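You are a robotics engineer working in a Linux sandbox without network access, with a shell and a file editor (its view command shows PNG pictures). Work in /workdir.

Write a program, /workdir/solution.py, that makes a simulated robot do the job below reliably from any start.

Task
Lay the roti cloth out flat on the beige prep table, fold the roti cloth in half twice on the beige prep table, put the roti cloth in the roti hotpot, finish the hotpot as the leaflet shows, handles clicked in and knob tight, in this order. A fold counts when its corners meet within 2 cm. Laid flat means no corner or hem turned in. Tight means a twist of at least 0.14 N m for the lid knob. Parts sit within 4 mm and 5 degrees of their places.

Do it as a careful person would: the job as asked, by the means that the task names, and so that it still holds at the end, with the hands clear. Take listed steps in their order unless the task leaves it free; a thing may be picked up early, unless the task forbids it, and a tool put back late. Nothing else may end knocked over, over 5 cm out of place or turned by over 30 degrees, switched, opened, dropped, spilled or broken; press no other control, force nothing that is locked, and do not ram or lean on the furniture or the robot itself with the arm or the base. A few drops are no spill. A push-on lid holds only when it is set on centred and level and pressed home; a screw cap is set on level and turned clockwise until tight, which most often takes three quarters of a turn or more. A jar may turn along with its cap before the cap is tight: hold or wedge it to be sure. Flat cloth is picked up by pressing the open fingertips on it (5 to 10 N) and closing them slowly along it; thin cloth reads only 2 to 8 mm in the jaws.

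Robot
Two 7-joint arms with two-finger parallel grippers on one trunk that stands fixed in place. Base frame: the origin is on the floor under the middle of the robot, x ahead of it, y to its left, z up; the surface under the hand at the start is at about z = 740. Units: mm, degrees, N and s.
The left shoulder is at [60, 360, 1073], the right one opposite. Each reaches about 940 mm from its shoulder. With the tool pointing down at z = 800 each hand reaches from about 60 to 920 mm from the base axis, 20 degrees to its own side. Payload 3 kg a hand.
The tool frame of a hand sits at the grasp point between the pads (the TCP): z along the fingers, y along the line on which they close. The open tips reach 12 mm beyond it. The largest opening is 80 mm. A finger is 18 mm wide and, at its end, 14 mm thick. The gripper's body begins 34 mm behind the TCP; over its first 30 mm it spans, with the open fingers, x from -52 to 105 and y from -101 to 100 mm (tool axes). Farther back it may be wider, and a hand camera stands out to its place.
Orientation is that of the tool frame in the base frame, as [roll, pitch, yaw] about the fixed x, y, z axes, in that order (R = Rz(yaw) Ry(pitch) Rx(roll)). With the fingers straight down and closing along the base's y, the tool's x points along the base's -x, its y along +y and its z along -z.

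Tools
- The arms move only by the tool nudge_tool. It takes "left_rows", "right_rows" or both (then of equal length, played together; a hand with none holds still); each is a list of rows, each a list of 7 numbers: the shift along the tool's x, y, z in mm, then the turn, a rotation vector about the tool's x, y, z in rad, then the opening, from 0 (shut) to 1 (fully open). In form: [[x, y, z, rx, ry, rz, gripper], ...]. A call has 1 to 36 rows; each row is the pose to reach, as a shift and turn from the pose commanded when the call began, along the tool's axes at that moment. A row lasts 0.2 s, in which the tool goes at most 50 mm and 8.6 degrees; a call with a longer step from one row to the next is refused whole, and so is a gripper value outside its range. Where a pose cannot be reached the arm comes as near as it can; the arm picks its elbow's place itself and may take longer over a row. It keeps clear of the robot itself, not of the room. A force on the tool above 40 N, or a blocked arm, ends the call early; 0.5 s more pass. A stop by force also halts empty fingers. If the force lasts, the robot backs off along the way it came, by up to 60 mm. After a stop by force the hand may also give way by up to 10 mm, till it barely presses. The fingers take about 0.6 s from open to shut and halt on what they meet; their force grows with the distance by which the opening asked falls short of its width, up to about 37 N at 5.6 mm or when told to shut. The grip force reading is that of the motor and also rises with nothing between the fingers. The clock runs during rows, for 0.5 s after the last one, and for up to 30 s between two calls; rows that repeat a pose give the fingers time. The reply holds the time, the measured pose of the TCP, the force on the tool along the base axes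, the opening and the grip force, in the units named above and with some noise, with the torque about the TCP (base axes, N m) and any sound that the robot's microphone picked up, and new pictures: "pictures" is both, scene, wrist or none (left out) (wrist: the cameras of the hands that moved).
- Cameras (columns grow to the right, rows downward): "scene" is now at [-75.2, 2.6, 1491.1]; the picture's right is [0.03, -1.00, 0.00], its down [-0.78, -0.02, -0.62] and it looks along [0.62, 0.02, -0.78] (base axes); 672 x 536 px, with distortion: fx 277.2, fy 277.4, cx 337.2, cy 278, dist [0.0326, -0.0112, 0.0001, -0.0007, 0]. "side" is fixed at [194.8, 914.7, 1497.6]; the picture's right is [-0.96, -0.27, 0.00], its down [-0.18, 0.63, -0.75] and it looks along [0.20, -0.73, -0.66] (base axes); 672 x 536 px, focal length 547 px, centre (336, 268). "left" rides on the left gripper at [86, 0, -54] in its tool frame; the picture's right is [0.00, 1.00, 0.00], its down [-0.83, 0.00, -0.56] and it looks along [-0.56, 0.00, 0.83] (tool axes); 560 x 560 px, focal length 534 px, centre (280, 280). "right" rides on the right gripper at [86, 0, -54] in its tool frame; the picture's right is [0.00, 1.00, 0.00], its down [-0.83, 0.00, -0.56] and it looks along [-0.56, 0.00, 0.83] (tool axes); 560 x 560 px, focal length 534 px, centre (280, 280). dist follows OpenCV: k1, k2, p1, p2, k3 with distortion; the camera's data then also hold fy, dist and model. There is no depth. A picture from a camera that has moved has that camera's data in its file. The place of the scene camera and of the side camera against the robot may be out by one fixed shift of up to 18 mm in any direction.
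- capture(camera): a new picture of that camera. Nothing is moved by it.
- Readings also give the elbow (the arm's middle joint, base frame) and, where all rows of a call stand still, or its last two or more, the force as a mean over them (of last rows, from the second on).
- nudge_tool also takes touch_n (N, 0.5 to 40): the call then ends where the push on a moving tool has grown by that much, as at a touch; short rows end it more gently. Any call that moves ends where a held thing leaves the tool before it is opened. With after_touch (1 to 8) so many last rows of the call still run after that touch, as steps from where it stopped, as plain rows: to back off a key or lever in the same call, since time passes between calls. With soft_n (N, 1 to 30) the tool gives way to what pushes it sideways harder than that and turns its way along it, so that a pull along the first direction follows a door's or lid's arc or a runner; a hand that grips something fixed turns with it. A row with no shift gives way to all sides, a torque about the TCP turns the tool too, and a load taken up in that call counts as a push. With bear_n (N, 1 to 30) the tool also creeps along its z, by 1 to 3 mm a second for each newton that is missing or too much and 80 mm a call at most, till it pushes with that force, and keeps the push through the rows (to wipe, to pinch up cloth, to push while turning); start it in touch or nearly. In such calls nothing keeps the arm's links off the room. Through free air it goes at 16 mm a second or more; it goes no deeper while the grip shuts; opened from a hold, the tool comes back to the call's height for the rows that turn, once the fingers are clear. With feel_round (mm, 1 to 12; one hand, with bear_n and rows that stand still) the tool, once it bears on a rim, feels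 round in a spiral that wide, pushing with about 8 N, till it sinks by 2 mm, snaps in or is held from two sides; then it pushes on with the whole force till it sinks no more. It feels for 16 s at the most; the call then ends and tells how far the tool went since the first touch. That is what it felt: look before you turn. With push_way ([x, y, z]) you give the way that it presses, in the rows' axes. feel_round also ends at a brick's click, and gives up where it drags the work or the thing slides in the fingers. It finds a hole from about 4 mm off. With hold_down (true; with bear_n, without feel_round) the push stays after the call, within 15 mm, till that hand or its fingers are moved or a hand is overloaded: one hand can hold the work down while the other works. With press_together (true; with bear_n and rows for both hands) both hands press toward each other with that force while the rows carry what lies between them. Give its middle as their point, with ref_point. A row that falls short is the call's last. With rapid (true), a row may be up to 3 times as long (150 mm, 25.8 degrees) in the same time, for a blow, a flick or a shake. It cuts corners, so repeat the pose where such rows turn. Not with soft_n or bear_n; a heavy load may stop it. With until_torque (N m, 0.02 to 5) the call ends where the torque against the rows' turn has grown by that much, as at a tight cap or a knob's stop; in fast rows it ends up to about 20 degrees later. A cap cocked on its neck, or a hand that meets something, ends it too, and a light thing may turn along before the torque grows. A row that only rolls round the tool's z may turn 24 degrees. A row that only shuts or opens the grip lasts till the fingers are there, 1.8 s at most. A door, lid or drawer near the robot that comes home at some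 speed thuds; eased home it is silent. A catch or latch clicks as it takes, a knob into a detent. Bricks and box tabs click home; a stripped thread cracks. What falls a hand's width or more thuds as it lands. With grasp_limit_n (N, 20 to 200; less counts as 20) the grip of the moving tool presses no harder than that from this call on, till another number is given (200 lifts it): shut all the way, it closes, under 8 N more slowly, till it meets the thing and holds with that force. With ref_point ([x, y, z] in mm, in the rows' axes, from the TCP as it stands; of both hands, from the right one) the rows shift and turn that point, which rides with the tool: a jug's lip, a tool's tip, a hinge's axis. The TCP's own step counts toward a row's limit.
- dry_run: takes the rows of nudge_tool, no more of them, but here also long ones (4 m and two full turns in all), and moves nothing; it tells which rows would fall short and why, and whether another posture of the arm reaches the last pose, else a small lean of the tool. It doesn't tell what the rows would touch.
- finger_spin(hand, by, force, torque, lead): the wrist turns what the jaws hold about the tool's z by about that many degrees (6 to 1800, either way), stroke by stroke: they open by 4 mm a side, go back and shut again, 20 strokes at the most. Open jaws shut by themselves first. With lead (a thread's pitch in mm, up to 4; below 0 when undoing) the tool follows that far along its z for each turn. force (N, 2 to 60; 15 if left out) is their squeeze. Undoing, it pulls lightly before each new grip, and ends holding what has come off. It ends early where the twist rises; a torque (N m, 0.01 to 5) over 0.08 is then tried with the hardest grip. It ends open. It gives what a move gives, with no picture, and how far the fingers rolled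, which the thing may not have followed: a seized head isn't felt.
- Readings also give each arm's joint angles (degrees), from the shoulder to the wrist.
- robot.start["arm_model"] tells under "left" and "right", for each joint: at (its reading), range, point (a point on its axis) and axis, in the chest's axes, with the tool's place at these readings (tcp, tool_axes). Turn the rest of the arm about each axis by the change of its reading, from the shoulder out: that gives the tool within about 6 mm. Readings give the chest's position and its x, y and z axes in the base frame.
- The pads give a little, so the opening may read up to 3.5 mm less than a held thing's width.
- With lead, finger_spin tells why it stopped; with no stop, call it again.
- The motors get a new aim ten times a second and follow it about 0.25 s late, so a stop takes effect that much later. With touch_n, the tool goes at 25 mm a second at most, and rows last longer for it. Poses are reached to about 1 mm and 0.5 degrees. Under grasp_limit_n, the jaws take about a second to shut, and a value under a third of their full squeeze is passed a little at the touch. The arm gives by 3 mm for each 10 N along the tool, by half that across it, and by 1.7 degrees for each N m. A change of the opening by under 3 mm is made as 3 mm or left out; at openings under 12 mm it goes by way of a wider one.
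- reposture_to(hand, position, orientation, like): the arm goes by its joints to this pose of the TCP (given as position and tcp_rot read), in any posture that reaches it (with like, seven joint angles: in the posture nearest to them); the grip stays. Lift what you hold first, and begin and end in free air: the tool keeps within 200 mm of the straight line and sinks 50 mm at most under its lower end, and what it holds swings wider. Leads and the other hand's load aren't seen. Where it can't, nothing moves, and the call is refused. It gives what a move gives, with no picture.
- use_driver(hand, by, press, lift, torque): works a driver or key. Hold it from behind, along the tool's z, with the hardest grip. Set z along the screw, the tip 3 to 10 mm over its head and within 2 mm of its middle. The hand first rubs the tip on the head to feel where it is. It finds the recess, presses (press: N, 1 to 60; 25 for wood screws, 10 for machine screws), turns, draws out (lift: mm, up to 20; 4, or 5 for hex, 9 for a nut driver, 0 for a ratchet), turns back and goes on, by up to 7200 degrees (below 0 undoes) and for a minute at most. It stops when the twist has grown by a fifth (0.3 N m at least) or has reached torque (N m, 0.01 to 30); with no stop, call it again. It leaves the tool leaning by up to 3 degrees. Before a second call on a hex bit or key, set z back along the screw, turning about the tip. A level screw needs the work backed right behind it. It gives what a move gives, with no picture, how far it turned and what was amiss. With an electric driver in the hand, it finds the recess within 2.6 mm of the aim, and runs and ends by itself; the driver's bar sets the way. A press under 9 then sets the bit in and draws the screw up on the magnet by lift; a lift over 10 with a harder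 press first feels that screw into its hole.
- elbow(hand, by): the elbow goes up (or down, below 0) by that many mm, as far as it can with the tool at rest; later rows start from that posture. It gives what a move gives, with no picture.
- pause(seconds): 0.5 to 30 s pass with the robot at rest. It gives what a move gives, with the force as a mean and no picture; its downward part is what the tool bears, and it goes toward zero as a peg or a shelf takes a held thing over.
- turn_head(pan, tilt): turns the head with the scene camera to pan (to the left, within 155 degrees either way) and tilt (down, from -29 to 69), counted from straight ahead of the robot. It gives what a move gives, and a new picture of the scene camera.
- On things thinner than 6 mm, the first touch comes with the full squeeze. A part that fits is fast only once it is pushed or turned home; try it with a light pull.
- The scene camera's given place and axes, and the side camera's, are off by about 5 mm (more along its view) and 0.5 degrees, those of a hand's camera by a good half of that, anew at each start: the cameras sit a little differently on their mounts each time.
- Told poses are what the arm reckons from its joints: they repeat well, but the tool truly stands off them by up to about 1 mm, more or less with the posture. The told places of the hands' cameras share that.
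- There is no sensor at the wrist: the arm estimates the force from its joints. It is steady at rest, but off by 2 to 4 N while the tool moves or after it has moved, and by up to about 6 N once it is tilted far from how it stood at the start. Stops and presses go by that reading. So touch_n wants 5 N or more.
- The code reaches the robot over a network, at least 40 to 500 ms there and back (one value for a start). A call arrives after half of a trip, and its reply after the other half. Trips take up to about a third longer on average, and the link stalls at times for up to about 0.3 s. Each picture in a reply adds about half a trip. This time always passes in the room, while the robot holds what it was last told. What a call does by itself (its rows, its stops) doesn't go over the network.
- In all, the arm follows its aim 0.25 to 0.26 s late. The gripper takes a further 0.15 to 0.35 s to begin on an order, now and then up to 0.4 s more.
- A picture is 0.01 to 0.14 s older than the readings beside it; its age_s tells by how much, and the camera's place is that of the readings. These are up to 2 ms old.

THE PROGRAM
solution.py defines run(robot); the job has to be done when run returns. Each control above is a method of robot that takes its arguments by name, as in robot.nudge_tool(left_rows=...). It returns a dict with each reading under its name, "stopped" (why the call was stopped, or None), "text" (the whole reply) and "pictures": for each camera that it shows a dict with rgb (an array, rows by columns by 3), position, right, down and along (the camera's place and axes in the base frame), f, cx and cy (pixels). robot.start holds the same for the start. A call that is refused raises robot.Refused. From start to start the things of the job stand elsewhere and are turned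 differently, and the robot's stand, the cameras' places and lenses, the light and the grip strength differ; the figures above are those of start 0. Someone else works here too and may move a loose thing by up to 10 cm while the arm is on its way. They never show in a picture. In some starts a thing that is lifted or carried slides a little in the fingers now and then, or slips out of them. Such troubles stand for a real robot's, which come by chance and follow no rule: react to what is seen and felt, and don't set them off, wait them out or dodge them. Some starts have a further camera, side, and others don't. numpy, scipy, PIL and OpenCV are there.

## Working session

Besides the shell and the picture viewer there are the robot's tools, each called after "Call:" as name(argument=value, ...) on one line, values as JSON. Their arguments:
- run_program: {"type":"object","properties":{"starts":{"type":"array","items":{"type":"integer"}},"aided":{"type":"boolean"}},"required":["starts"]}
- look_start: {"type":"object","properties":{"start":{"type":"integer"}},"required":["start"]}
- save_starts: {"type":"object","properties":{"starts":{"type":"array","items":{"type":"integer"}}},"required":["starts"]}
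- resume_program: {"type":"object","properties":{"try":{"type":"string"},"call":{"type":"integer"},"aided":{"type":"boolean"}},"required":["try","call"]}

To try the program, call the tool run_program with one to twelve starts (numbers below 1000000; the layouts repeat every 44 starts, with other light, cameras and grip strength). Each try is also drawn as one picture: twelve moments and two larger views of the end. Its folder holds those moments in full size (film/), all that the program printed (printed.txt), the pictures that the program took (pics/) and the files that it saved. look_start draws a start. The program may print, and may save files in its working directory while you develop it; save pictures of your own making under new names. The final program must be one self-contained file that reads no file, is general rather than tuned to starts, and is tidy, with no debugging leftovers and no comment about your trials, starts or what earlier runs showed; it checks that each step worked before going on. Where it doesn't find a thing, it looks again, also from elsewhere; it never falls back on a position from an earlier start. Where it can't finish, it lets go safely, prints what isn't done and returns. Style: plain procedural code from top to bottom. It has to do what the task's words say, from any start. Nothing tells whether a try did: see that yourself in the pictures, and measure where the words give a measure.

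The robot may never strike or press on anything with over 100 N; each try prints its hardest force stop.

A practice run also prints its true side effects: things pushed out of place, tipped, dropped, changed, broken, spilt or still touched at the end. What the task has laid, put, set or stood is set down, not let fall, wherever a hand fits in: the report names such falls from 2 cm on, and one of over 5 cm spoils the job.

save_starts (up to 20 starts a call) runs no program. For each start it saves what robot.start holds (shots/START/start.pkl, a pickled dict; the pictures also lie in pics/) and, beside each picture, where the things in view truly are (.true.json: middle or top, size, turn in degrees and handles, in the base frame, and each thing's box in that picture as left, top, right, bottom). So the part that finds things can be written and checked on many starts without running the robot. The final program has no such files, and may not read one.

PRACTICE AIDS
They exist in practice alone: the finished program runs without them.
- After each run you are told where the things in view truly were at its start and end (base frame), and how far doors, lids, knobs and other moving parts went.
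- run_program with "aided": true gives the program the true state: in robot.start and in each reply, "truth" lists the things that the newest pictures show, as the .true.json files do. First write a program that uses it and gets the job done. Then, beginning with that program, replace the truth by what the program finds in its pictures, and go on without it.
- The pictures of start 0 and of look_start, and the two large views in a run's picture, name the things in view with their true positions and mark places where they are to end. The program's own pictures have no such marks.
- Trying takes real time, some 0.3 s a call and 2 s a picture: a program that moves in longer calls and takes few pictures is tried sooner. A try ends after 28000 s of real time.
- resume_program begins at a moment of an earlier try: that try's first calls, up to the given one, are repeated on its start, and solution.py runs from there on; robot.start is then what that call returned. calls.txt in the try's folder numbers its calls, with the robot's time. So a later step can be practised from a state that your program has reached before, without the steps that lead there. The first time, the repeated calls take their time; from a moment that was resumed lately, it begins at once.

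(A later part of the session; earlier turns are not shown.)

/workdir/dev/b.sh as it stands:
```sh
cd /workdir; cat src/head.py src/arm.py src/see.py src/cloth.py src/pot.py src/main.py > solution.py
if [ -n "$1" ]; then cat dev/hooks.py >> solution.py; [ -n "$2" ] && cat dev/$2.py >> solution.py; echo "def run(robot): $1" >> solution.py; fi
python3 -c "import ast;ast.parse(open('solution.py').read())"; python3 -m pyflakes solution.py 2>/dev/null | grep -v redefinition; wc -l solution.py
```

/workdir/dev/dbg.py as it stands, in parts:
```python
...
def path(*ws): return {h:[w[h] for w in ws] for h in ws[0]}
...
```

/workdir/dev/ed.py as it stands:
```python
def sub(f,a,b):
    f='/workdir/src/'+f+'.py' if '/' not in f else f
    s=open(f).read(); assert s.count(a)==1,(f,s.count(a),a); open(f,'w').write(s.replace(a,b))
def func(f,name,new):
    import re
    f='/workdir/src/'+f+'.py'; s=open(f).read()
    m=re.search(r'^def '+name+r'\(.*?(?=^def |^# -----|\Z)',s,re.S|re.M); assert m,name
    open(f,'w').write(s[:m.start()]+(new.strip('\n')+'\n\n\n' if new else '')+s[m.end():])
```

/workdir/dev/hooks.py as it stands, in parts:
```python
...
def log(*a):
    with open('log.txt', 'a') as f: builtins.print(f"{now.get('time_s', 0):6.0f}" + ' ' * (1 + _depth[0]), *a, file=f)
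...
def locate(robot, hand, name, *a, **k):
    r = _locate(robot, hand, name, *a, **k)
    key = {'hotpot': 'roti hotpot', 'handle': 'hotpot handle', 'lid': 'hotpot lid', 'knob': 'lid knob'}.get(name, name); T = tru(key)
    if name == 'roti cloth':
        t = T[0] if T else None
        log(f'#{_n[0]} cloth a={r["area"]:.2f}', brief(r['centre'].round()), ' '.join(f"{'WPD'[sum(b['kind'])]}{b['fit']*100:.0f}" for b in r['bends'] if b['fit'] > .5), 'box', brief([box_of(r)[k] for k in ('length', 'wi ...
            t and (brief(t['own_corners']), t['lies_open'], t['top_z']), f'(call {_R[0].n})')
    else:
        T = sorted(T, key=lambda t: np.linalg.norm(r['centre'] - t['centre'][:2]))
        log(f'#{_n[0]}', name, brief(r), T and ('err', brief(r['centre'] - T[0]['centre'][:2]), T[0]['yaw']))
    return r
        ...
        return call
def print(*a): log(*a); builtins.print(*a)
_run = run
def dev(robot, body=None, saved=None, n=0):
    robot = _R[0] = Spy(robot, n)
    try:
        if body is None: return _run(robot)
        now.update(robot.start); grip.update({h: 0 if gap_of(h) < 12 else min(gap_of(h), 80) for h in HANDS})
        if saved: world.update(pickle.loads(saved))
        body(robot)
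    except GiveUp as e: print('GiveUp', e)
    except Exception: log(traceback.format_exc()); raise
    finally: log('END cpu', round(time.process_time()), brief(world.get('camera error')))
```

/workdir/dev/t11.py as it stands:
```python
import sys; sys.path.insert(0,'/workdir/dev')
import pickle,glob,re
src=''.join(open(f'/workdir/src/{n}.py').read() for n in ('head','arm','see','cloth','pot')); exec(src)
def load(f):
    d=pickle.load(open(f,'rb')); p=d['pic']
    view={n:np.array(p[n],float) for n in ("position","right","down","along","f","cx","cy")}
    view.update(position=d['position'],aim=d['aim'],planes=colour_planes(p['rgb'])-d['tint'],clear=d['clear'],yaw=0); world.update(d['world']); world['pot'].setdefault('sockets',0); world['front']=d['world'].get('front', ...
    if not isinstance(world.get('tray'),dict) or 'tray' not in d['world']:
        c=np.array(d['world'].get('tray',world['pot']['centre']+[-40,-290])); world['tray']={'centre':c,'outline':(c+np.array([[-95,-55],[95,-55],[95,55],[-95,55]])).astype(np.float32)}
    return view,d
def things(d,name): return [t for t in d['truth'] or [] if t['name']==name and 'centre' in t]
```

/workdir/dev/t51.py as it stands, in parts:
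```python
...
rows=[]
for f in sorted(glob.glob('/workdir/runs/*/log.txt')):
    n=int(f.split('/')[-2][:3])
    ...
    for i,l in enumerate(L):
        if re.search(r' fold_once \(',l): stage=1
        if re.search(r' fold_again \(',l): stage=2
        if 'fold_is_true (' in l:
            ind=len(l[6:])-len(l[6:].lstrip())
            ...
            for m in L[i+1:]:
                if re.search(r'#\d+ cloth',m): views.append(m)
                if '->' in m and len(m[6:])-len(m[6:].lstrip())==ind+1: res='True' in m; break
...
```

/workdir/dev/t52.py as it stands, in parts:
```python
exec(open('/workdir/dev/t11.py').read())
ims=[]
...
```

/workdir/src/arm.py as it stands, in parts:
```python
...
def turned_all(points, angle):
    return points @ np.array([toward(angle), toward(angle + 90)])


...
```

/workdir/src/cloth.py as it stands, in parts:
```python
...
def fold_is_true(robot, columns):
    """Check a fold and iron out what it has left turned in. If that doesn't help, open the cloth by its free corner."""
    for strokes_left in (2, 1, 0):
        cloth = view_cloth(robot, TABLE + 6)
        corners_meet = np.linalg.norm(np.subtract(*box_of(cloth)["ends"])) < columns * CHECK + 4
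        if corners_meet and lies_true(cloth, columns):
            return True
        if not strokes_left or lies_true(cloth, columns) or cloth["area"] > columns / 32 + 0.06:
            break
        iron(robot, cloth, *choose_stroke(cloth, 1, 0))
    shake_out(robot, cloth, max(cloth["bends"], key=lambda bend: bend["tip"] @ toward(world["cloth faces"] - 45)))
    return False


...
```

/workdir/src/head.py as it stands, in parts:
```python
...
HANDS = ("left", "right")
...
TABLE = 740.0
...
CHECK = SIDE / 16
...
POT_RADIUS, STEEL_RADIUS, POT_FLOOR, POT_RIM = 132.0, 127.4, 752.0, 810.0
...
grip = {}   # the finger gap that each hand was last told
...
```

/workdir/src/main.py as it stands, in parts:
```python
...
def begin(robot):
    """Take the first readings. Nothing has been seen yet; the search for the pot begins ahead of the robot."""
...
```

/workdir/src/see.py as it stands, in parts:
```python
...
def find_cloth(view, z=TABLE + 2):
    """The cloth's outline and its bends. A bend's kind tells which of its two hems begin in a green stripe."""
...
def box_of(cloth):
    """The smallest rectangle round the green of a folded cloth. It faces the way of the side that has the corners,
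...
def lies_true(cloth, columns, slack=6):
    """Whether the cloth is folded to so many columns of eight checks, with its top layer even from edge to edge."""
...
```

```bash
cd /workdir; python3 - <<'E'
import sys; sys.path.insert(0,'/workdir/dev')
from ed import *
sub('/workdir/dev/hooks.py',"def print(*a): log(*a); builtins.print(*a)","GiveUp = RuntimeError\ndef print(*a):\n    log(*a); builtins.print(*a)\n    if 'Stopped' in str(a): log(traceback.format_exc())")
sub('/workdir/dev/hooks.py',"now.update(robot.start); grip.update({h: 0 if","begin(robot); grip.update({h: 0 if")
sub('/workdir/dev/t11.py',"exec(src)","exec(src)\nworld.update({'tint': {h: np.zeros(3) for h in HANDS}, 'camera error': {h: np.zeros(3) for h in HANDS},'pot': {'centre': np.array([550.0, 0.0]), 'sockets': 0.0}, 'level in pot': POT_FLOOR + 7,'leaflet': np.zeros((0, 2)), 'fitted handles': np.zeros((0, 2)), 'cloth faces': 0.0})")
E
cat > dev/t55.py <<'E'
exec(open('/workdir/dev/t11.py').read())
import ast
old={}; exec(''.join(open(f'/workdir/old/src_098b/{n}.py').read() for n in ('head','arm','see','cloth','pot')),old)
for f in sorted(glob.glob('/workdir/runs/*/log.txt')):
    r=f.split('/')[-2]
    if int(r[:3])<int(sys.argv[1]): continue
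    L=open(f).read().split('\n'); stage=None
    for i,l in enumerate(L):
        if re.search(r' fold_once \(',l): stage=1
        if re.search(r' fold_again \(',l): stage=2
        if 'fold_is_true (' in l:
            ind=len(l[6:])-len(l[6:].lstrip()); views=[]
            for m in L[i+1:]:
                if re.search(r'#\d+ cloth',m): views.append(int(re.search(r'#(\d+)',m).group(1)))
                if '->' in m and len(m[6:])-len(m[6:].lstrip())==ind+1: break
            for n in views:
                view,d=load(glob.glob(f'/workdir/runs/{r}/{n:03d}_*.pkl')[0]); old['world'].update(world)
                T=[t for t in d['truth'] or [] if t['name']=='roti cloth']
                if not T: continue
                c=np.array(T[0]['own_corners'],float)[:,:2]; D=cdist(c,c)+1e3*np.eye(4)
                e=D.min(axis=1).max() if stage==1 else cdist(c,c).max()
                cl=find_cloth(view,TABLE+6); b=box_of(cl); ob=old['box_of'](cl); cols=16 if stage==1 else 8
                ln=np.linalg.norm(np.subtract(*b['ends'])); ok=lies_true(cl,cols)
                P=np.abs(turned_all(cl['outline']-b['centre'],-b['faces']))-[b['width']/2,b['length']/2]
                if e>10 or not ok or ln>cols*CHECK+4 or np.abs(b['ends']-ob['ends']).max()>1 or P.max()>4:
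                    print(r,n,'st',stage,'err',round(e),'PASS' if ok and ln<cols*CHECK+4 else 'fail','ln',round(ln-cols*CHECK,1),'w',round(b['width']-8*CHECK,1),'l',round(b['length']-cols*CHECK,1),'dold',np.abs(b['ends']-ob['ends']).max().round(1),'poke',P.max().round(1),'top',T[0]['top_z'])
E
python3 dev/t55.py 78
```

```text
078_start1 19 st 1 err 17 fail ln 4.7 w -1.9 l 4.8 dold 0.0 poke 1.5 top 752.0
078_start1 22 st 1 err 16 fail ln -139.4 w 139.0 l -137.6 dold 0.0 poke 1.1 top 751.0
078_start1 28 st 2 err 35 fail ln 9.6 w 3.6 l 10.4 dold 0.0 poke 1.1 top 767.0
078_start1 50 st 2 err 12 PASS ln 3.5 w 3.5 l 2.5 dold 0.0 poke 1.6 top 766.0
078_start10 17 st 1 err 13 fail ln 4.0 w -0.5 l 5.0 dold 0.0 poke 4.7 top 756.0
078_start10 21 st 2 err 18 PASS ln 3.7 w 4.4 l -0.2 dold 0.0 poke 4.7 top 764.0
078_start12 21 st 2 err 15 PASS ln 2.5 w 3.8 l 0.9 dold 0.0 poke 2.5 top 763.0
078_start17 23 st 1 err 18 fail ln 5.2 w 0.8 l 7.3 dold 0.1 poke 1.6 top 755.0
078_start17 26 st 1 err 18 fail ln -137.8 w 142.9 l -135.7 dold 0.0 poke 1.9 top 755.0
078_start17 29 st 1 err 19 fail ln -139.0 w 144.5 l -136.0 dold 0.0 poke 2.0 top 755.0
078_start17 35 st 2 err 29 fail ln 6.6 w 3.7 l 6.3 dold 0.1 poke 1.6 top 764.0
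078_start17 52 st 1 err 11 PASS ln 3.0 w -0.7 l 1.6 dold 0.0 poke 2.5 top 756.0
078_start17 56 st 2 err 13 PASS ln 2.3 w 2.5 l 2.5 dold 0.1 poke 1.0 top 755.0
078_start2 27 st 2 err 20 PASS ln 1.7 w 3.2 l 1.2 dold 0.0 poke 2.6 top 759.0
078_start22 17 st 1 err 12 fail ln 4.0 w -0.5 l 3.0 dold 0.0 poke 1.6 top 756.0
078_start22 21 st 2 err 22 fail ln 4.4 w 2.6 l 3.3 dold 0.1 poke 2.5 top 776.0
078_start24 16 st 1 err 15 PASS ln -5.9 w -0.5 l -3.0 dold 0.0 poke 1.8 top 760.0
078_start24 20 st 2 err 14 fail ln 0.4 w 0.4 l -0.5 dold 0.2 poke 1.9 top 772.0
078_start24 23 st 2 err 14 fail ln -1.2 w -0.3 l 2.6 dold 0.0 poke 1.5 top 772.0
078_start24 26 st 2 err 16 PASS ln 0.7 w 1.1 l 2.8 dold 0.0 poke 0.5 top 765.0
078_start9 19 st 2 err 17 PASS ln -0.1 w 1.7 l -0.7 dold 0.0 poke 2.3 top 769.0
079_start14 23 st 2 err 10 PASS ln 1.3 w 2.7 l -0.9 dold 0.0 poke 3.2 top 754.0
089_start28 20 st 1 err 23 fail ln 1.2 w -1.1 l 3.7 dold 0.1 poke 0.9 top 755.0
089_start28 23 st 1 err 18 PASS ln 3.0 w 1.3 l 5.1 dold 0.1 poke 1.0 top 753.0
089_start28 29 st 2 err 19 PASS ln 1.5 w 1.8 l 3.2 dold 0.0 poke 1.0 top 758.0
089_start30 19 st 1 err 12 PASS ln 0.0 w -0.5 l 1.0 dold 0.0 poke 1.0 top 755.0
089_start31 15 st 1 err 10 PASS ln -3.0 w 0.4 l 4.0 dold 0.0 poke 4.6 top 755.0
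089_start31 19 st 2 err 11 PASS ln 2.3 w -0.1 l 1.2 dold 0.0 poke 1.8 top 753.0
089_start34 24 st 1 err 6 PASS ln -3.1 w -0.6 l 4.0 dold 0.0 poke 15.6 top 755.0
089_start34 66 st 1 err 4 PASS ln 0.0 w -0.1 l 3.5 dold 0.0 poke 13.0 top 755.0
089_start34 70 st 2 err 5 PASS ln -0.5 w 0.5 l -0.5 dold 0.0 poke 4.5 top 755.0
098_start120 35 st 1 err 46 PASS ln -2.9 w 0.1 l 4.5 dold 0.0 poke 4.4 top 759.0
098_start120 39 st 2 err 48 fail ln -0.9 w 1.5 l 5.2 dold 0.1 poke 0.9 top 774.0
098_start120 42 st 2 err 34 fail ln 3.4 w 2.0 l 7.7 dold 0.0 poke 0.1 top 772.0
098_start120 45 st 2 err 34 fail ln 5.0 w 2.2 l 8.9 dold 0.0 poke 0.4 top 771.0
098_start37 28 st 2 err 5 PASS ln 1.5 w 1.6 l -1.2 dold 0.0 poke 4.0 top 754.0
098_start59 16 st 1 err 10 PASS ln -4.1 w -0.5 l 3.5 dold 0.0 poke 1.0 top 756.0
098_start59 20 st 2 err 12 PASS ln 0.1 w 1.1 l 1.5 dold 0.1 poke 0.9 top 753.0
098_start61 17 st 1 err 10 PASS ln -0.9 w -0.4 l 0.9 dold 0.0 poke 2.1 top 755.0
```

```bash
cd /workdir; sed -e "s/if e>10 or not ok.*/if ok and abs(b['width']-8*CHECK)<20:/" -e "s/print(r,n,'st'.*/R.append((stage,round(e),round(ln-cols*CHECK,1),round(b['length']-cols*CHECK,1),round(b['width']-8*CHECK,1),r,n))/" -e "s/^import ast/R=[]/" dev/t55.py > dev/t56.py; cat >> dev/t56.py <<'E'
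for st in (1,2):
    print('stage',st,'(err ln l w) sorted by l'); print('  '.join(f'{e}|{ln}|{l}|{w}' for s,e,ln,l,w,r,n in sorted(R,key=lambda x:x[3]) if s==st))
E
python3 dev/t56.py 66
```

```text
stage 1 (err ln l w) sorted by l
15|-5.9|-3.0|-0.5  9|-2.0|-1.8|2.1  6|-0.2|-0.2|2.3  8|-1.0|-0.1|-0.9  9|-3.0|0.0|-2.5  4|-2.8|0.0|-0.1  6|0.4|0.5|1.7  10|-0.9|0.9|-0.4  8|0.1|1.0|-0.5  12|0.0|1.0|-0.5  9|-1.5|1.0|0.5  7|-3.0|1.0|-0.5  7|1.0|1.0|-0.5  6|-1.0|1.0|-0.6  6|-2.1|1.4|1.0  11|3.0|1.6|-0.7  4|-4.3|1.7|1.1  9|2.0|2.0|1.5  3|-2.1|2.0|1.0  5|-0.1|2.1|1.7  6|-1.0|2.1|1.2  12|4.0|3.0|-0.5  6|-0.2|3.0|-0.1  5|-3.5|3.0|1.2  6|-0.1|3.0|0.2  9|0.0|3.1|-0.1  6|-3.0|3.2|-1.0  5|-0.1|3.4|0.8  4|0.0|3.5|-0.1  10|-4.1|3.5|-0.5  5|-3.0|4.0|-0.7  4|-3.9|4.0|-0.0  8|-4.0|4.0|-0.5  4|-2.4|4.0|-0.7  10|-3.0|4.0|0.4  6|-3.1|4.0|-0.6  5|-1.0|4.0|0.5  8|-0.1|4.1|0.5  7|-1.5|4.1|0.4  9|-2.9|4.1|0.0  46|-2.9|4.5|0.1  13|4.0|5.0|-0.5  18|3.0|5.1|1.3
stage 2 (err ln l w) sorted by l
9|-0.5|-1.5|2.5  6|-1.6|-1.5|1.5  5|0.5|-1.5|2.5  9|-1.5|-1.5|3.5  5|1.5|-1.2|1.6  10|1.3|-0.9|2.7  17|-0.1|-0.7|1.7  8|-0.6|-0.6|0.7  10|1.5|-0.5|3.5  7|0.5|-0.5|2.5  7|-0.3|-0.5|1.5  10|1.9|-0.5|1.5  8|-0.8|-0.5|3.5  5|-0.5|-0.5|0.5  5|1.0|-0.5|0.5  18|3.7|-0.2|4.4  9|0.5|0.0|0.7  7|1.4|-0.0|3.8  4|-0.1|0.3|-0.1  9|-0.5|0.5|1.5  7|0.5|0.5|1.5  6|1.5|0.5|2.5  4|1.1|0.6|0.3  8|0.9|0.7|1.8  15|2.5|0.9|3.8  8|0.6|1.1|2.6  6|0.2|1.1|0.1  20|1.7|1.2|3.2  9|1.1|1.2|2.5  11|2.3|1.2|-0.1  7|0.9|1.3|1.6  7|-0.9|1.5|2.7  5|1.1|1.5|3.6  12|0.1|1.5|1.1  12|3.5|2.5|3.5  13|2.3|2.5|2.5  8|1.5|2.5|-1.5  7|3.5|2.5|-0.5  16|0.7|2.8|1.1  9|-0.1|3.2|0.7  19|1.5|3.2|1.8  22|4.4|3.3|2.6  29|6.6|6.3|3.7  35|9.6|10.4|3.6
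```

```bash
cd /workdir; python3 - <<'E'
import sys; sys.path.insert(0,'/workdir/dev')
from ed import *
sub('cloth','< columns * CHECK + 4','< columns * CHECK + 2.7')
E
python3 dev/lint.py; sh dev/b.sh "dev(robot)" x9; cp -r src old/src_099
```

```text
unused top set()
long []
1588 solution.py
```

Call:
run_program(starts=[32,35,200,201,202,221,222,223,224,225,226,227], aided=true)

```text
start 32: the program ran to its end; ended at 603 s after 255 calls; force stops 0; side effects: none; picture: runs/099_start32/film.png
truly, at the start (base frame, mm): roti cloth middle [697.0, 165.0, 756.0], its own corners [[602.0, 154.0, 741.0], [646.0, 206.0, 741.0], [821.0, 233.0, 741.0], [778.0, 165.0, 762.0]], 29% lying open; beige prep table top [795.0, -130.0, 740.0], turned -90.0 degrees; roti hotpot top [667.0, -51.0, 752.0], turned -86.0 degrees; roti hotpot middle [667.0, -51.0, 775.0], turned -86.0 degrees; hotpot lid middle [585.0, -628.0, 758.0], turned 45.0 degrees; lid knob middle [542.0, -330.0, 758.0], turned -83.0 degrees; hotpot handle middle [590.0, -325.0, 778.0], turned -83.0 degrees; hotpot handle middle [653.0, -317.0, 778.0], turned -83.0 degrees; handle tray middle [602.0, -323.0, 750.0], turned -83.0 degrees
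truly, at the end (base frame, mm): roti cloth middle [642.0, -66.0, 755.0], its own corners [[584.0, 5.0, 755.0], [583.0, 6.0, 754.0], [588.0, 6.0, 753.0], [584.0, -3.0, 756.0]], 27% lying open; beige prep table top [795.0, -130.0, 740.0], turned -90.0 degrees; roti hotpot top [644.0, -61.0, 752.0], turned -90.0 degrees; roti hotpot middle [644.0, -61.0, 775.0], turned -90.0 degrees; hotpot lid middle [644.0, -59.0, 821.0], turned 122.0 degrees; lid knob middle [644.0, -59.0, 845.0], turned -9.0 degrees; hotpot handle middle [495.0, -61.0, 813.0], turned -90.0 degrees; hotpot handle middle [793.0, -60.0, 813.0], turned -90.0 degrees; handle tray middle [602.0, -323.0, 750.0], turned -83.0 degrees
The cloth lies folded in the hotpot, and the hotpot is finished.

start 35: the program ran to its end; ended at 571 s after 258 calls; force stops 0; side effects: none; picture: runs/099_start35/film.png
truly, at the start (base frame, mm): roti cloth middle [534.0, 112.0, 755.0], its own corners [[447.0, 122.0, 741.0], [533.0, 164.0, 741.0], [653.0, 161.0, 741.0], [532.0, 12.0, 741.0]], 32% lying open; beige prep table top [695.0, -180.0, 740.0], turned -90.0 degrees; roti hotpot top [546.0, -131.0, 752.0], turned 76.0 degrees; roti hotpot middle [546.0, -131.0, 775.0], turned 76.0 degrees; hotpot lid middle [579.0, -736.0, 758.0], turned 48.0 degrees; lid knob middle [429.0, -390.0, 758.0], turned -92.0 degrees; hotpot handle middle [477.0, -391.0, 778.0], turned -92.0 degrees; hotpot handle middle [541.0, -394.0, 778.0], turned -92.0 degrees; handle tray middle [489.0, -392.0, 750.0], turned -92.0 degrees; hotpot leaflet middle [862.0, 8.0, 873.0], turned -87.0 degrees
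truly, at the end (base frame, mm): roti cloth middle [546.0, -133.0, 754.0], its own corners [[479.0, -75.0, 758.0], [479.0, -68.0, 759.0], [481.0, -67.0, 754.0], [486.0, -69.0, 753.0]], 27% lying open; beige prep table top [695.0, -180.0, 740.0], turned -90.0 degrees; roti hotpot top [549.0, -132.0, 752.0], turned 77.0 degrees; roti hotpot middle [549.0, -132.0, 775.0], turned 77.0 degrees; hotpot lid middle [550.0, -130.0, 821.0], turned 112.0 degrees; lid knob middle [550.0, -130.0, 845.0], turned -28.0 degrees; hotpot handle middle [404.0, -97.0, 813.0], turned -103.0 degrees; hotpot handle middle [694.0, -166.0, 813.0], turned -103.0 degrees; handle tray middle [489.0, -392.0, 750.0], turned -92.0 degrees
The cloth lies folded in the hotpot, and the hotpot is finished.

start 200: the program ran to its end; ended at 577 s after 249 calls; force stops 0; side effects: none; picture: runs/099_start200/film.png
truly, at the start (base frame, mm): roti cloth middle [560.0, 74.0, 756.0], its own corners [[475.0, 75.0, 741.0], [537.0, 154.0, 741.0], [706.0, 88.0, 741.0], [566.0, 40.0, 769.0]], 26% lying open; beige prep table top [745.0, -180.0, 740.0], turned -90.0 degrees; roti hotpot top [588.0, -93.0, 752.0], turned -32.0 degrees; roti hotpot middle [588.0, -93.0, 775.0], turned -32.0 degrees; hotpot lid middle [603.0, -690.0, 758.0], turned -161.0 degrees; lid knob middle [478.0, -396.0, 758.0], turned -94.0 degrees; hotpot handle middle [526.0, -399.0, 778.0], turned -94.0 degrees; hotpot handle middle [590.0, -404.0, 778.0], turned -94.0 degrees; handle tray middle [538.0, -400.0, 750.0], turned -94.0 degrees; hotpot leaflet middle [914.0, -20.0, 873.0], turned -90.0 degrees
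truly, at the end (base frame, mm): roti cloth middle [591.0, -80.0, 755.0], its own corners [[526.0, -14.0, 754.0], [525.0, -14.0, 753.0], [529.0, -12.0, 753.0], [527.0, -25.0, 755.0]], 27% lying open; beige prep table top [745.0, -180.0, 740.0], turned -90.0 degrees; roti hotpot top [592.0, -90.0, 752.0], turned -32.0 degrees; roti hotpot middle [592.0, -90.0, 775.0], turned -32.0 degrees; hotpot lid middle [593.0, -89.0, 821.0], turned -101.0 degrees; lid knob middle [593.0, -89.0, 845.0], turned -35.0 degrees; hotpot handle middle [513.0, -216.0, 813.0], turned -32.0 degrees; hotpot handle middle [672.0, 36.0, 813.0], turned -32.0 degrees; handle tray middle [538.0, -400.0, 750.0], turned -94.0 degrees
The cloth lies folded in the hotpot, and the hotpot is finished.

start 201: the program ran to its end; ended at 709 s after 319 calls; force stops 1, the hardest at 40 N; side effects: none; picture: runs/099_start201/film.png
truly, at the start (base frame, mm): roti cloth middle [500.0, 176.0, 752.0], its own corners [[405.0, 164.0, 741.0], [462.0, 241.0, 741.0], [610.0, 284.0, 741.0], [565.0, 96.0, 741.0]], 39% lying open; beige prep table top [645.0, -130.0, 740.0], turned -90.0 degrees; roti hotpot top [474.0, -60.0, 752.0], turned 58.0 degrees; roti hotpot middle [474.0, -60.0, 775.0], turned 58.0 degrees; hotpot lid middle [532.0, -637.0, 758.0], turned 169.0 degrees; lid knob middle [345.0, -352.0, 758.0], turned -94.0 degrees; hotpot handle middle [393.0, -355.0, 778.0], turned -94.0 degrees; hotpot handle middle [457.0, -359.0, 778.0], turned -94.0 degrees; handle tray middle [405.0, -356.0, 750.0], turned -94.0 degrees; hotpot leaflet middle [793.0, 13.0, 873.0], turned -90.0 degrees
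truly, at the end (base frame, mm): roti cloth middle [474.0, -67.0, 755.0], its own corners [[415.0, 1.0, 753.0], [410.0, -5.0, 756.0], [411.0, 2.0, 755.0], [414.0, 0.0, 753.0]], 27% lying open; beige prep table top [645.0, -130.0, 740.0], turned -90.0 degrees; roti hotpot top [475.0, -59.0, 752.0], turned 58.0 degrees; roti hotpot middle [475.0, -59.0, 775.0], turned 58.0 degrees; hotpot lid middle [477.0, -58.0, 821.0], turned -124.0 degrees; lid knob middle [477.0, -58.0, 845.0], turned 53.0 degrees; hotpot handle middle [601.0, -139.0, 813.0], turned -123.0 degrees; hotpot handle middle [349.0, 21.0, 813.0], turned -123.0 degrees; handle tray middle [405.0, -356.0, 750.0], turned -94.0 degrees
The cloth lies folded in the hotpot, and the hotpot is finished.

start 202: the program ran to its end; ended at 623 s after 276 calls; force stops 0; side effects: none; picture: runs/099_start202/film.png
truly, at the start (base frame, mm): roti cloth middle [572.0, 200.0, 753.0], its own corners [[498.0, 237.0, 741.0], [596.0, 266.0, 741.0], [713.0, 199.0, 741.0], [585.0, 147.0, 742.0]], 32% lying open; beige prep table top [745.0, -130.0, 740.0], turned -90.0 degrees; roti hotpot top [541.0, -89.0, 752.0], turned -96.0 degrees; roti hotpot middle [541.0, -89.0, 775.0], turned -96.0 degrees; hotpot lid middle [528.0, -630.0, 758.0], turned -78.0 degrees; lid knob middle [487.0, -313.0, 758.0], turned -92.0 degrees; hotpot handle middle [535.0, -315.0, 778.0], turned -92.0 degrees; hotpot handle middle [599.0, -317.0, 778.0], turned -92.0 degrees; handle tray middle [547.0, -315.0, 750.0], turned -92.0 degrees; hotpot leaflet middle [875.0, 14.0, 873.0], turned -90.0 degrees
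truly, at the end (base frame, mm): roti cloth middle [542.0, -91.0, 755.0], its own corners [[485.0, -19.0, 754.0], [481.0, -20.0, 753.0], [485.0, -19.0, 753.0], [484.0, -26.0, 755.0]], 27% lying open; beige prep table top [745.0, -130.0, 740.0], turned -90.0 degrees; roti hotpot top [547.0, -86.0, 752.0], turned -99.0 degrees; roti hotpot middle [547.0, -86.0, 775.0], turned -99.0 degrees; hotpot lid middle [548.0, -85.0, 821.0], turned -8.0 degrees; lid knob middle [548.0, -85.0, 845.0], turned -54.0 degrees; hotpot handle middle [400.0, -64.0, 813.0], turned -99.0 degrees; hotpot handle middle [694.0, -109.0, 813.0], turned -99.0 degrees; handle tray middle [547.0, -315.0, 750.0], turned -92.0 degrees
The cloth lies folded in the hotpot, and the hotpot is finished.

start 221: the program ran to its end; ended at 681 s after 285 calls; force stops 0; side effects: none; picture: runs/099_start221/film.png
truly, at the start (base frame, mm): roti cloth middle [619.0, 146.0, 754.0], its own corners [[537.0, 171.0, 741.0], [633.0, 205.0, 741.0], [769.0, 177.0, 741.0], [629.0, 73.0, 742.0]], 34% lying open; beige prep table top [745.0, -180.0, 740.0], turned -90.0 degrees; roti hotpot top [572.0, -145.0, 752.0], turned -91.0 degrees; roti hotpot middle [572.0, -145.0, 775.0], turned -91.0 degrees; hotpot lid middle [613.0, -685.0, 758.0], turned 37.0 degrees; lid knob middle [446.0, -397.0, 758.0], turned -90.0 degrees; hotpot handle middle [494.0, -397.0, 778.0], turned -90.0 degrees; hotpot handle middle [558.0, -397.0, 778.0], turned -90.0 degrees; handle tray middle [506.0, -397.0, 750.0], turned -90.0 degrees; hotpot leaflet middle [888.0, 20.0, 873.0], turned -85.0 degrees
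truly, at the end (base frame, mm): roti cloth middle [577.0, -107.0, 756.0], its own corners [[515.0, -46.0, 775.0], [521.0, -41.0, 771.0], [523.0, -40.0, 767.0], [517.0, -52.0, 769.0]], 26% lying open; beige prep table top [745.0, -180.0, 740.0], turned -90.0 degrees; roti hotpot top [580.0, -147.0, 752.0], turned -92.0 degrees; roti hotpot middle [580.0, -147.0, 775.0], turned -92.0 degrees; hotpot lid middle [582.0, -147.0, 821.0], turned 100.0 degrees; lid knob middle [582.0, -147.0, 845.0], turned -27.0 degrees; hotpot handle middle [431.0, -142.0, 813.0], turned -92.0 degrees; hotpot handle middle [729.0, -151.0, 813.0], turned -91.0 degrees; handle tray middle [506.0, -397.0, 750.0], turned -90.0 degrees
The cloth lies folded in the hotpot, and the hotpot is finished.

start 222: the program ran to its end; ended at 597 s after 263 calls; force stops 1, the hardest at 40 N; side effects: none; picture: runs/099_start222/film.png
truly, at the start (base frame, mm): roti cloth middle [456.0, 64.0, 763.0], its own corners [[363.0, 93.0, 741.0], [482.0, 95.0, 741.0], [580.0, 89.0, 741.0], [436.0, -8.0, 798.0]], 29% lying open; beige prep table top [645.0, -180.0, 740.0], turned -90.0 degrees; roti hotpot top [499.0, -133.0, 752.0], turned -164.0 degrees; roti hotpot middle [499.0, -133.0, 775.0], turned -164.0 degrees; hotpot lid middle [427.0, -714.0, 758.0], turned 55.0 degrees; lid knob middle [385.0, -400.0, 758.0], turned -90.0 degrees; hotpot handle middle [433.0, -400.0, 778.0], turned -90.0 degrees; hotpot handle middle [497.0, -400.0, 778.0], turned -90.0 degrees; handle tray middle [445.0, -400.0, 750.0], turned -90.0 degrees; hotpot leaflet middle [811.0, -5.0, 873.0], turned -87.0 degrees
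truly, at the end (base frame, mm): roti cloth middle [497.0, -130.0, 755.0], its own corners [[440.0, -62.0, 753.0], [441.0, -59.0, 753.0], [435.0, -67.0, 755.0], [436.0, -65.0, 754.0]], 27% lying open; beige prep table top [645.0, -180.0, 740.0], turned -90.0 degrees; roti hotpot top [499.0, -130.0, 752.0], turned -166.0 degrees; roti hotpot middle [499.0, -130.0, 775.0], turned -166.0 degrees; hotpot lid middle [500.0, -129.0, 821.0], turned 113.0 degrees; lid knob middle [500.0, -129.0, 845.0], turned -31.0 degrees; hotpot handle middle [462.0, 14.0, 813.0], turned -165.0 degrees; hotpot handle middle [536.0, -274.0, 813.0], turned -166.0 degrees; handle tray middle [445.0, -400.0, 750.0], turned -90.0 degrees
The cloth lies folded in the hotpot, and the hotpot is finished.

start 223: the program ran to its end; ended at 619 s after 272 calls; force stops 0; side effects: none; picture: runs/099_start223/film.png
truly, at the start (base frame, mm): roti cloth middle [624.0, 142.0, 755.0], its own corners [[542.0, 174.0, 741.0], [634.0, 204.0, 741.0], [758.0, 170.0, 747.0], [700.0, 97.0, 756.0]], 26% lying open; beige prep table top [795.0, -130.0, 740.0], turned -90.0 degrees; roti hotpot top [611.0, -30.0, 752.0], turned -100.0 degrees; roti hotpot middle [611.0, -30.0, 775.0], turned -100.0 degrees; hotpot lid middle [685.0, -647.0, 758.0], turned -152.0 degrees; lid knob middle [508.0, -288.0, 758.0], turned -99.0 degrees; hotpot handle middle [556.0, -296.0, 778.0], turned -99.0 degrees; hotpot handle middle [619.0, -306.0, 778.0], turned -99.0 degrees; handle tray middle [568.0, -298.0, 750.0], turned -99.0 degrees
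truly, at the end (base frame, mm): roti cloth middle [617.0, -28.0, 755.0], its own corners [[572.0, 51.0, 753.0], [574.0, 53.0, 753.0], [578.0, 54.0, 753.0], [572.0, 43.0, 757.0]], 27% lying open; beige prep table top [795.0, -130.0, 740.0], turned -90.0 degrees; roti hotpot top [620.0, -31.0, 752.0], turned -113.0 degrees; roti hotpot middle [620.0, -31.0, 775.0], turned -113.0 degrees; hotpot lid middle [622.0, -31.0, 821.0], turned -101.0 degrees; lid knob middle [622.0, -31.0, 845.0], turned -49.0 degrees; hotpot handle middle [758.0, -89.0, 813.0], turned -113.0 degrees; hotpot handle middle [483.0, 26.0, 813.0], turned -113.0 degrees; handle tray middle [568.0, -298.0, 750.0], turned -99.0 degrees
The cloth lies folded in the hotpot, and the hotpot is finished.

start 224: the program ran to its end; ended at 697 s after 296 calls; force stops 0; side effects: none; picture: runs/099_start224/film.png
truly, at the start (base frame, mm): roti cloth middle [416.0, 126.0, 751.0], its own corners [[334.0, 155.0, 741.0], [404.0, 191.0, 741.0], [571.0, 117.0, 741.0], [396.0, 52.0, 741.0]], 37% lying open; beige prep table top [645.0, -180.0, 740.0], turned -90.0 degrees; roti hotpot top [454.0, -100.0, 752.0], turned 91.0 degrees; roti hotpot middle [454.0, -100.0, 775.0], turned 91.0 degrees; hotpot lid middle [473.0, -692.0, 758.0], turned 85.0 degrees; lid knob middle [384.0, -369.0, 758.0], turned -72.0 degrees; hotpot handle middle [430.0, -354.0, 778.0], turned -72.0 degrees; hotpot handle middle [491.0, -335.0, 778.0], turned -72.0 degrees; handle tray middle [442.0, -351.0, 750.0], turned -72.0 degrees; hotpot leaflet middle [803.0, -31.0, 873.0], turned -76.0 degrees
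truly, at the end (base frame, mm): roti cloth middle [456.0, -96.0, 754.0], its own corners [[399.0, -29.0, 756.0], [401.0, -22.0, 755.0], [399.0, -22.0, 754.0], [402.0, -25.0, 753.0]], 27% lying open; beige prep table top [645.0, -180.0, 740.0], turned -90.0 degrees; roti hotpot top [460.0, -101.0, 752.0], turned 84.0 degrees; roti hotpot middle [460.0, -101.0, 775.0], turned 84.0 degrees; hotpot lid middle [461.0, -100.0, 821.0], turned 138.0 degrees; lid knob middle [461.0, -100.0, 845.0], turned -15.0 degrees; hotpot handle middle [312.0, -85.0, 813.0], turned -96.0 degrees; hotpot handle middle [608.0, -116.0, 813.0], turned -96.0 degrees; handle tray middle [441.0, -351.0, 750.0], turned -72.0 degrees
The cloth lies folded in the hotpot, and the hotpot is finished.

start 225: the program ran to its end; ended at 773 s after 328 calls; force stops 1, the hardest at 40 N; side effects: none; picture: runs/099_start225/film.png
truly, at the start (base frame, mm): roti cloth middle [552.0, 181.0, 753.0], its own corners [[446.0, 172.0, 741.0], [514.0, 250.0, 741.0], [675.0, 265.0, 741.0], [617.0, 69.0, 741.0]], 39% lying open; beige prep table top [645.0, -130.0, 740.0], turned -90.0 degrees; roti hotpot top [472.0, -30.0, 752.0], turned -146.0 degrees; roti hotpot middle [472.0, -30.0, 775.0], turned -146.0 degrees; hotpot lid middle [459.0, -643.0, 758.0], turned -175.0 degrees; lid knob middle [399.0, -344.0, 758.0], turned -97.0 degrees; hotpot handle middle [446.0, -349.0, 778.0], turned -97.0 degrees; hotpot handle middle [510.0, -356.0, 778.0], turned -97.0 degrees; handle tray middle [458.0, -350.0, 750.0], turned -97.0 degrees; hotpot leaflet middle [804.0, 44.0, 873.0], turned -90.0 degrees
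truly, at the end (base frame, mm): roti cloth middle [467.0, -38.0, 755.0], its own corners [[411.0, 32.0, 753.0], [405.0, 25.0, 755.0], [407.0, 31.0, 755.0], [409.0, 31.0, 754.0]], 26% lying open; beige prep table top [645.0, -130.0, 740.0], turned -90.0 degrees; roti hotpot top [473.0, -30.0, 752.0], turned -149.0 degrees; roti hotpot middle [473.0, -30.0, 775.0], turned -149.0 degrees; hotpot lid middle [473.0, -28.0, 821.0], turned -81.0 degrees; lid knob middle [473.0, -28.0, 845.0], turned -15.0 degrees; hotpot handle middle [396.0, 98.0, 813.0], turned -149.0 degrees; hotpot handle middle [550.0, -157.0, 813.0], turned -149.0 degrees; handle tray middle [458.0, -350.0, 750.0], turned -97.0 degrees
The cloth lies folded in the hotpot, and the hotpot is finished.

start 226: the program ran to its end; ended at 597 s after 271 calls; force stops 0; side effects: none; picture: runs/099_start226/film.png
truly, at the start (base frame, mm): roti cloth middle [505.0, 249.0, 751.0], its own corners [[406.0, 242.0, 741.0], [496.0, 288.0, 741.0], [640.0, 293.0, 741.0], [596.0, 192.0, 747.0]], 31% lying open; beige prep table top [645.0, -30.0, 740.0], turned -90.0 degrees; roti hotpot top [486.0, 68.0, 752.0], turned 100.0 degrees; roti hotpot middle [486.0, 68.0, 775.0], turned 100.0 degrees; hotpot lid middle [401.0, -535.0, 758.0], turned -125.0 degrees; lid knob middle [343.0, -213.0, 758.0], turned -96.0 degrees; hotpot handle middle [391.0, -218.0, 778.0], turned -96.0 degrees; hotpot handle middle [455.0, -225.0, 778.0], turned -96.0 degrees; handle tray middle [403.0, -219.0, 750.0], turned -96.0 degrees; hotpot leaflet middle [809.0, 116.0, 873.0], turned -82.0 degrees
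truly, at the end (base frame, mm): roti cloth middle [486.0, 66.0, 755.0], its own corners [[424.0, 123.0, 756.0], [422.0, 132.0, 756.0], [421.0, 134.0, 754.0], [424.0, 133.0, 753.0]], 28% lying open; beige prep table top [645.0, -30.0, 740.0], turned -90.0 degrees; roti hotpot top [490.0, 70.0, 752.0], turned 100.0 degrees; roti hotpot middle [490.0, 70.0, 775.0], turned 100.0 degrees; hotpot lid middle [492.0, 71.0, 821.0], turned -40.0 degrees; lid knob middle [492.0, 71.0, 845.0], turned 78.0 degrees; hotpot handle middle [637.0, 96.0, 813.0], turned -80.0 degrees; hotpot handle middle [343.0, 44.0, 813.0], turned -80.0 degrees; handle tray middle [403.0, -219.0, 750.0], turned -96.0 degrees
The cloth lies folded in the hotpot, and the hotpot is finished.

start 227: the program ran to its end; ended at 590 s after 263 calls; force stops 0; side effects: none; picture: runs/099_start227/film.png
truly, at the start (base frame, mm): roti cloth middle [613.0, 219.0, 751.0], its own corners [[511.0, 190.0, 741.0], [590.0, 274.0, 741.0], [706.0, 339.0, 741.0], [706.0, 157.0, 741.0]], 36% lying open; beige prep table top [745.0, -80.0, 740.0], turned -90.0 degrees; roti hotpot top [547.0, -14.0, 752.0], turned -6.0 degrees; roti hotpot middle [547.0, -14.0, 775.0], turned -6.0 degrees; hotpot lid middle [605.0, -573.0, 758.0], turned 43.0 degrees; lid knob middle [469.0, -280.0, 758.0], turned -89.0 degrees; hotpot handle middle [517.0, -279.0, 778.0], turned -89.0 degrees; hotpot handle middle [581.0, -278.0, 778.0], turned -89.0 degrees; handle tray middle [529.0, -279.0, 750.0], turned -89.0 degrees; hotpot leaflet middle [853.0, 91.0, 873.0], turned -98.0 degrees
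truly, at the end (base frame, mm): roti cloth middle [544.0, -15.0, 755.0], its own corners [[478.0, 51.0, 754.0], [480.0, 50.0, 753.0], [484.0, 53.0, 753.0], [483.0, 45.0, 755.0]], 27% lying open; beige prep table top [745.0, -80.0, 740.0], turned -90.0 degrees; roti hotpot top [548.0, -12.0, 752.0], turned -6.0 degrees; roti hotpot middle [548.0, -12.0, 775.0], turned -6.0 degrees; hotpot lid middle [549.0, -12.0, 821.0], turned 118.0 degrees; lid knob middle [549.0, -12.0, 845.0], turned -13.0 degrees; hotpot handle middle [533.0, -160.0, 813.0], turned 174.0 degrees; hotpot handle middle [563.0, 136.0, 813.0], turned -5.0 degrees; handle tray middle [529.0, -279.0, 750.0], turned -89.0 degrees
The cloth lies folded in the hotpot, and the hotpot is finished.
```

```bash
cd /workdir; for r in runs/099*; do echo "== $r"; grep -B2 "!!.*force\|!!.*left the\|!!.*block\|!!.*thud\|SHORT.*left\|!!.*bump" $r/log.txt | grep -v "^--" | cut -c1-230; done; sed -n '/ stow /,/fit_handles/p' runs/099_start221/log.txt | cut -c1-220; grep "felt\|hotpot {" runs/099_start223/log.txt | cut -c1-200
```

```text
== runs/099_start200
== runs/099_start201
    85    slide [440,515,80] [475,302,-90] gap 28 
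    88    #13 cloth a=0.73 [462,429] P100 D76 P97 W100 box [266.1,259.5,-136.2] ('[[532,568,742],[621,482,741],[471,252,741],[294,452,741]]', 0.75, 774.0) (call 36)
    92    !! stopped in row 3 (left hand): the force on the tool passed its limit at 40 N (the readings are from after the stop); the commanded pose is now the measured one (call 40)
== runs/099_start202
== runs/099_start221
== runs/099_start222
   110    slide [389,391,-9] [450,248,90] gap 80 
   117    #15 cloth a=0.97 [449,363] P100 W100 P100 D100 box [278.1,272.9,-4.5] ('[[307,239,741],[324,510,741],[597,487,741],[559,217,741]]', 0.98, 754.0) (call 46)
   123    !! stopped in row 3 (left hand): the force on the tool passed its limit at 40 N (the readings are from after the stop); the commanded pose is now the measured one (call 50)
== runs/099_start223
== runs/099_start224
   330    -> [430.5,-355.6,800.5,108.4,-0.3,0.3] gaps 79.5 11.5
   330   carry handle [604.1,-96.8,837,91.5,0,0] (call 133)
   330    !! stopped in row 7 (right hand): the held thing left the tool; the commanded pose is now the measured one (call 134)
   488    -> [473.1,-694,779,0.2,-0.4,-0] gaps 79.5 5.0
   488   carry lid [456.6,-100.6,842,78.2,0,0] (call 199)
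   488    !! stopped in row 8 (right hand): the held thing left the tool; the commanded pose is now the measured one (call 200)
== runs/099_start225
   110    slide [414,411,-6] [487,321,90] gap 80 
   119    #16 cloth a=0.83 [468,409] W100 P100 D100 P100 box [269.6,270,-26.4] ('[[287,342,741],[400,571,741],[646,456,741],[473,252,741]]', 0.86, 755.0) (call 47)
   125    !! stopped in row 3 (left hand): the force on the tool passed its limit at 40 N (the readings are from after the stop); the commanded pose is now the measured one (call 51)
   499    -> [511,-355.9,800.7,82.9,0.3,0.1] gaps 80.1 11.4
   499   carry handle [551.8,-155.2,837,32.5,0,0] (call 200)
   499    !! stopped in row 5 (right hand): the held thing left the tool; the commanded pose is now the measured one (call 201)
   562    -> [459,-643.6,780.1,-0,-0.3,-0.1] gaps 80.1 5.2
   562   carry lid [471.7,-30.1,842,83.7,0,0] (call 231)
   562    !! stopped in row 8 (right hand): the held thing left the tool; the commanded pose is now the measured one (call 232)
== runs/099_start226
== runs/099_start227
== runs/099_start32
== runs/099_start35
   302  stow (call 116)
   307   #31 hotpot {centre:[572,-146.5] sockets:178.8 radius:127.4} ('err', '[0,-1.5]', -91.0)
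   307   push_over_edge 133.5 (call 118)
   312    #32 cloth a=0.26 [451,431] D58 P80 P100 D75 box [138.4,141.9,-2.7] ('[[518,361,741],[514,365,741],[509,362,741],[513,367,743]]', 0.27, 759.0) (call 120)
   327    slide [451,430,-135] [451,430,48] gap 80 
   333    #34 cloth a=0.26 [451,426] P99 D74 P58 P78 box [138,142,180] ('[[382,497,741],[386,493,741],[391,495,741],[387,491,743]]', 0.26, 759.0) (call 128)
   345    slide [452,428,-90] [452,579,-90] gap 80 
   347    #36 cloth a=0.25 [452,574] P99 D84 P80 box [136,142,180] ('[[383,645,732],[388,642,732],[392,642,728],[387,640,736]]', 0.26, 758.0) (call 136)
   347    -> [[452.1,507.6],0] gaps 80.0 50.0
   347   scoop 438.1 (call 136)
   357    -> 3.2 gaps 3.2 50.0
   367   potglance {centre:[570.1,-147.3] sockets:15 radius:125.9} {centre:[572,-146.5] sockets:178.8 radius:127.4}
   385   #38 cloth a=0.21 [575,-106] D98 box [133.5,140.4,177.2] ('[[507,-45,775],[513,-40,771],[515,-39,767],[509,-50,769]]', 0.26, 775.0) (call 146)
   385   -> True gaps 80.0 50.0
   392  fit_handles (call 147)
    30  #6 hotpot {centre:[611.4,-31.7] sockets:170 radius:126.5} ('err', '[0.4,-1.7]', -100.0)
   255   #29 hotpot {centre:[611.4,-32.1] sockets:170 radius:127.4} ('err', '[0.4,-2.1]', -100.0)
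   362   #42 hotpot {centre:[612.3,-30.4] sockets:169.8 radius:128.3} ('err', '[1.3,-0.4]', -100.0)
   397   #45 hotpot {centre:[613.3,-30.3] sockets:169.8 radius:127.4} ('err', '[1.3,0.7]', -100.0)
   524   felt 0.143 z 855.8 yaw 186 ('nob', '[618,-33,847]', -48.0, 0) ('lid', '[618,-33,821]', -77.0, 0) ('pot', '[616,-32,775]', -99.0, 0)
   535   felt 0.08 z 854.9 yaw -68 ('nob', '[618,-33,847]', 58.0, 0) ('lid', '[618,-33,821]', -77.0, 0) ('pot', '[617,-32,775]', -99.0, 0)
   555   felt 0.122 z 854.6 yaw -44 ('nob', '[619,-32,846]', 165.0, 0) ('lid', '[619,-32,821]', -77.0, 0) ('pot', '[617,-32,775]', -99.0, 0)
   575   felt 0.085 z 854.8 yaw -44 ('nob', '[619,-32,845]', -89.0, 0) ('lid', '[619,-32,821]', -77.0, 0) ('pot', '[617,-32,775]', -99.0, 0)
   595   felt 0.07 z 854.3 yaw -44 ('nob', '[619,-31,845]', 17.0, 0) ('lid', '[619,-31,821]', -77.0, 0) ('pot', '[618,-32,775]', -99.0, 0)
   612   felt 0.653 z 854.5 yaw 144 ('nob', '[622,-31,845]', -49.0, 0) ('lid', '[622,-31,821]', -101.0, 0) ('pot', '[620,-31,775]', -113.0, 0)
```

```bash
cd /workdir; python3 dev/t51.py 99; for r in runs/099_start*; do echo $r $(grep felt $r/log.txt | awk '{print $3}' | tr '\n' ' ') " pot: " $(grep felt $r/log.txt | sed "s/.*'pot', '[^']*', //; s/,.*//" | tr '\n' ' ') $(grep -c "torque grew" $r/log.txt); done
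```

```text
stage 1 n 12 true 12
 passed errs [4, 5, 6, 6, 7, 7, 7, 8, 8, 8, 9, 10]
stage 2 n 12 true 12
 passed errs [3, 4, 6, 6, 6, 7, 7, 8, 8, 9, 10, 10]
   ('099_start35', 2, True, 2, array([10.]), '751.0', '#23')
runs/099_start200 -0.103 -0.07 0.03 -0.02 -0.135 0.542  pot:  -32.0 -32.0 -32.0 -32.0 -32.0 -32.0 2
runs/099_start201 -0.058 -0.035 0.035 0.0 0.025 0.512  pot:  58.0 58.0 58.0 58.0 58.0 58.0 1
runs/099_start202 0.092 0.032 0.015 0.085 0.005 0.455  pot:  -96.0 -96.0 -96.0 -96.0 -96.0 -99.0 1
runs/099_start221 0.075 0.053 -0.035 0.012 0.072 0.643  pot:  -91.0 -91.0 -91.0 -91.0 -91.0 -92.0 1
runs/099_start222 0.06 -0.008 -0.062 -0.04 0.02 0.295  pot:  -165.0 -165.0 -165.0 -165.0 -165.0 -166.0 1
runs/099_start223 0.143 0.08 0.122 0.085 0.07 0.653  pot:  -99.0 -99.0 -99.0 -99.0 -99.0 -113.0 1
runs/099_start224 -0.045 -0.038 -0.055 -0.027 -0.065 0.505  pot:  87.0 87.0 87.0 87.0 87.0 84.0 1
runs/099_start225 -0.14 -0.143 0.002 -0.005 -0.14 0.328  pot:  -148.0 -148.0 -148.0 -148.0 -148.0 -149.0 1
runs/099_start226 -0.052 -0.01 -0.022 0.052 -0.038 0.33  pot:  100.0 100.0 100.0 100.0 100.0 100.0 1
runs/099_start227 0.098 0.035 0.033 0.075 0.038 0.425  pot:  -6.0 -6.0 -6.0 -6.0 -6.0 -6.0 1
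runs/099_start32 -0.032 0.0 -0.145 -0.045 -0.053 0.312  pot:  -89.0 -89.0 -89.0 -89.0 -89.0 -90.0 1
runs/099_start35 0.118 0.212 0.088 0.14 0.068 0.55  pot:  77.0 77.0 77.0 77.0 77.0 77.0 1
```

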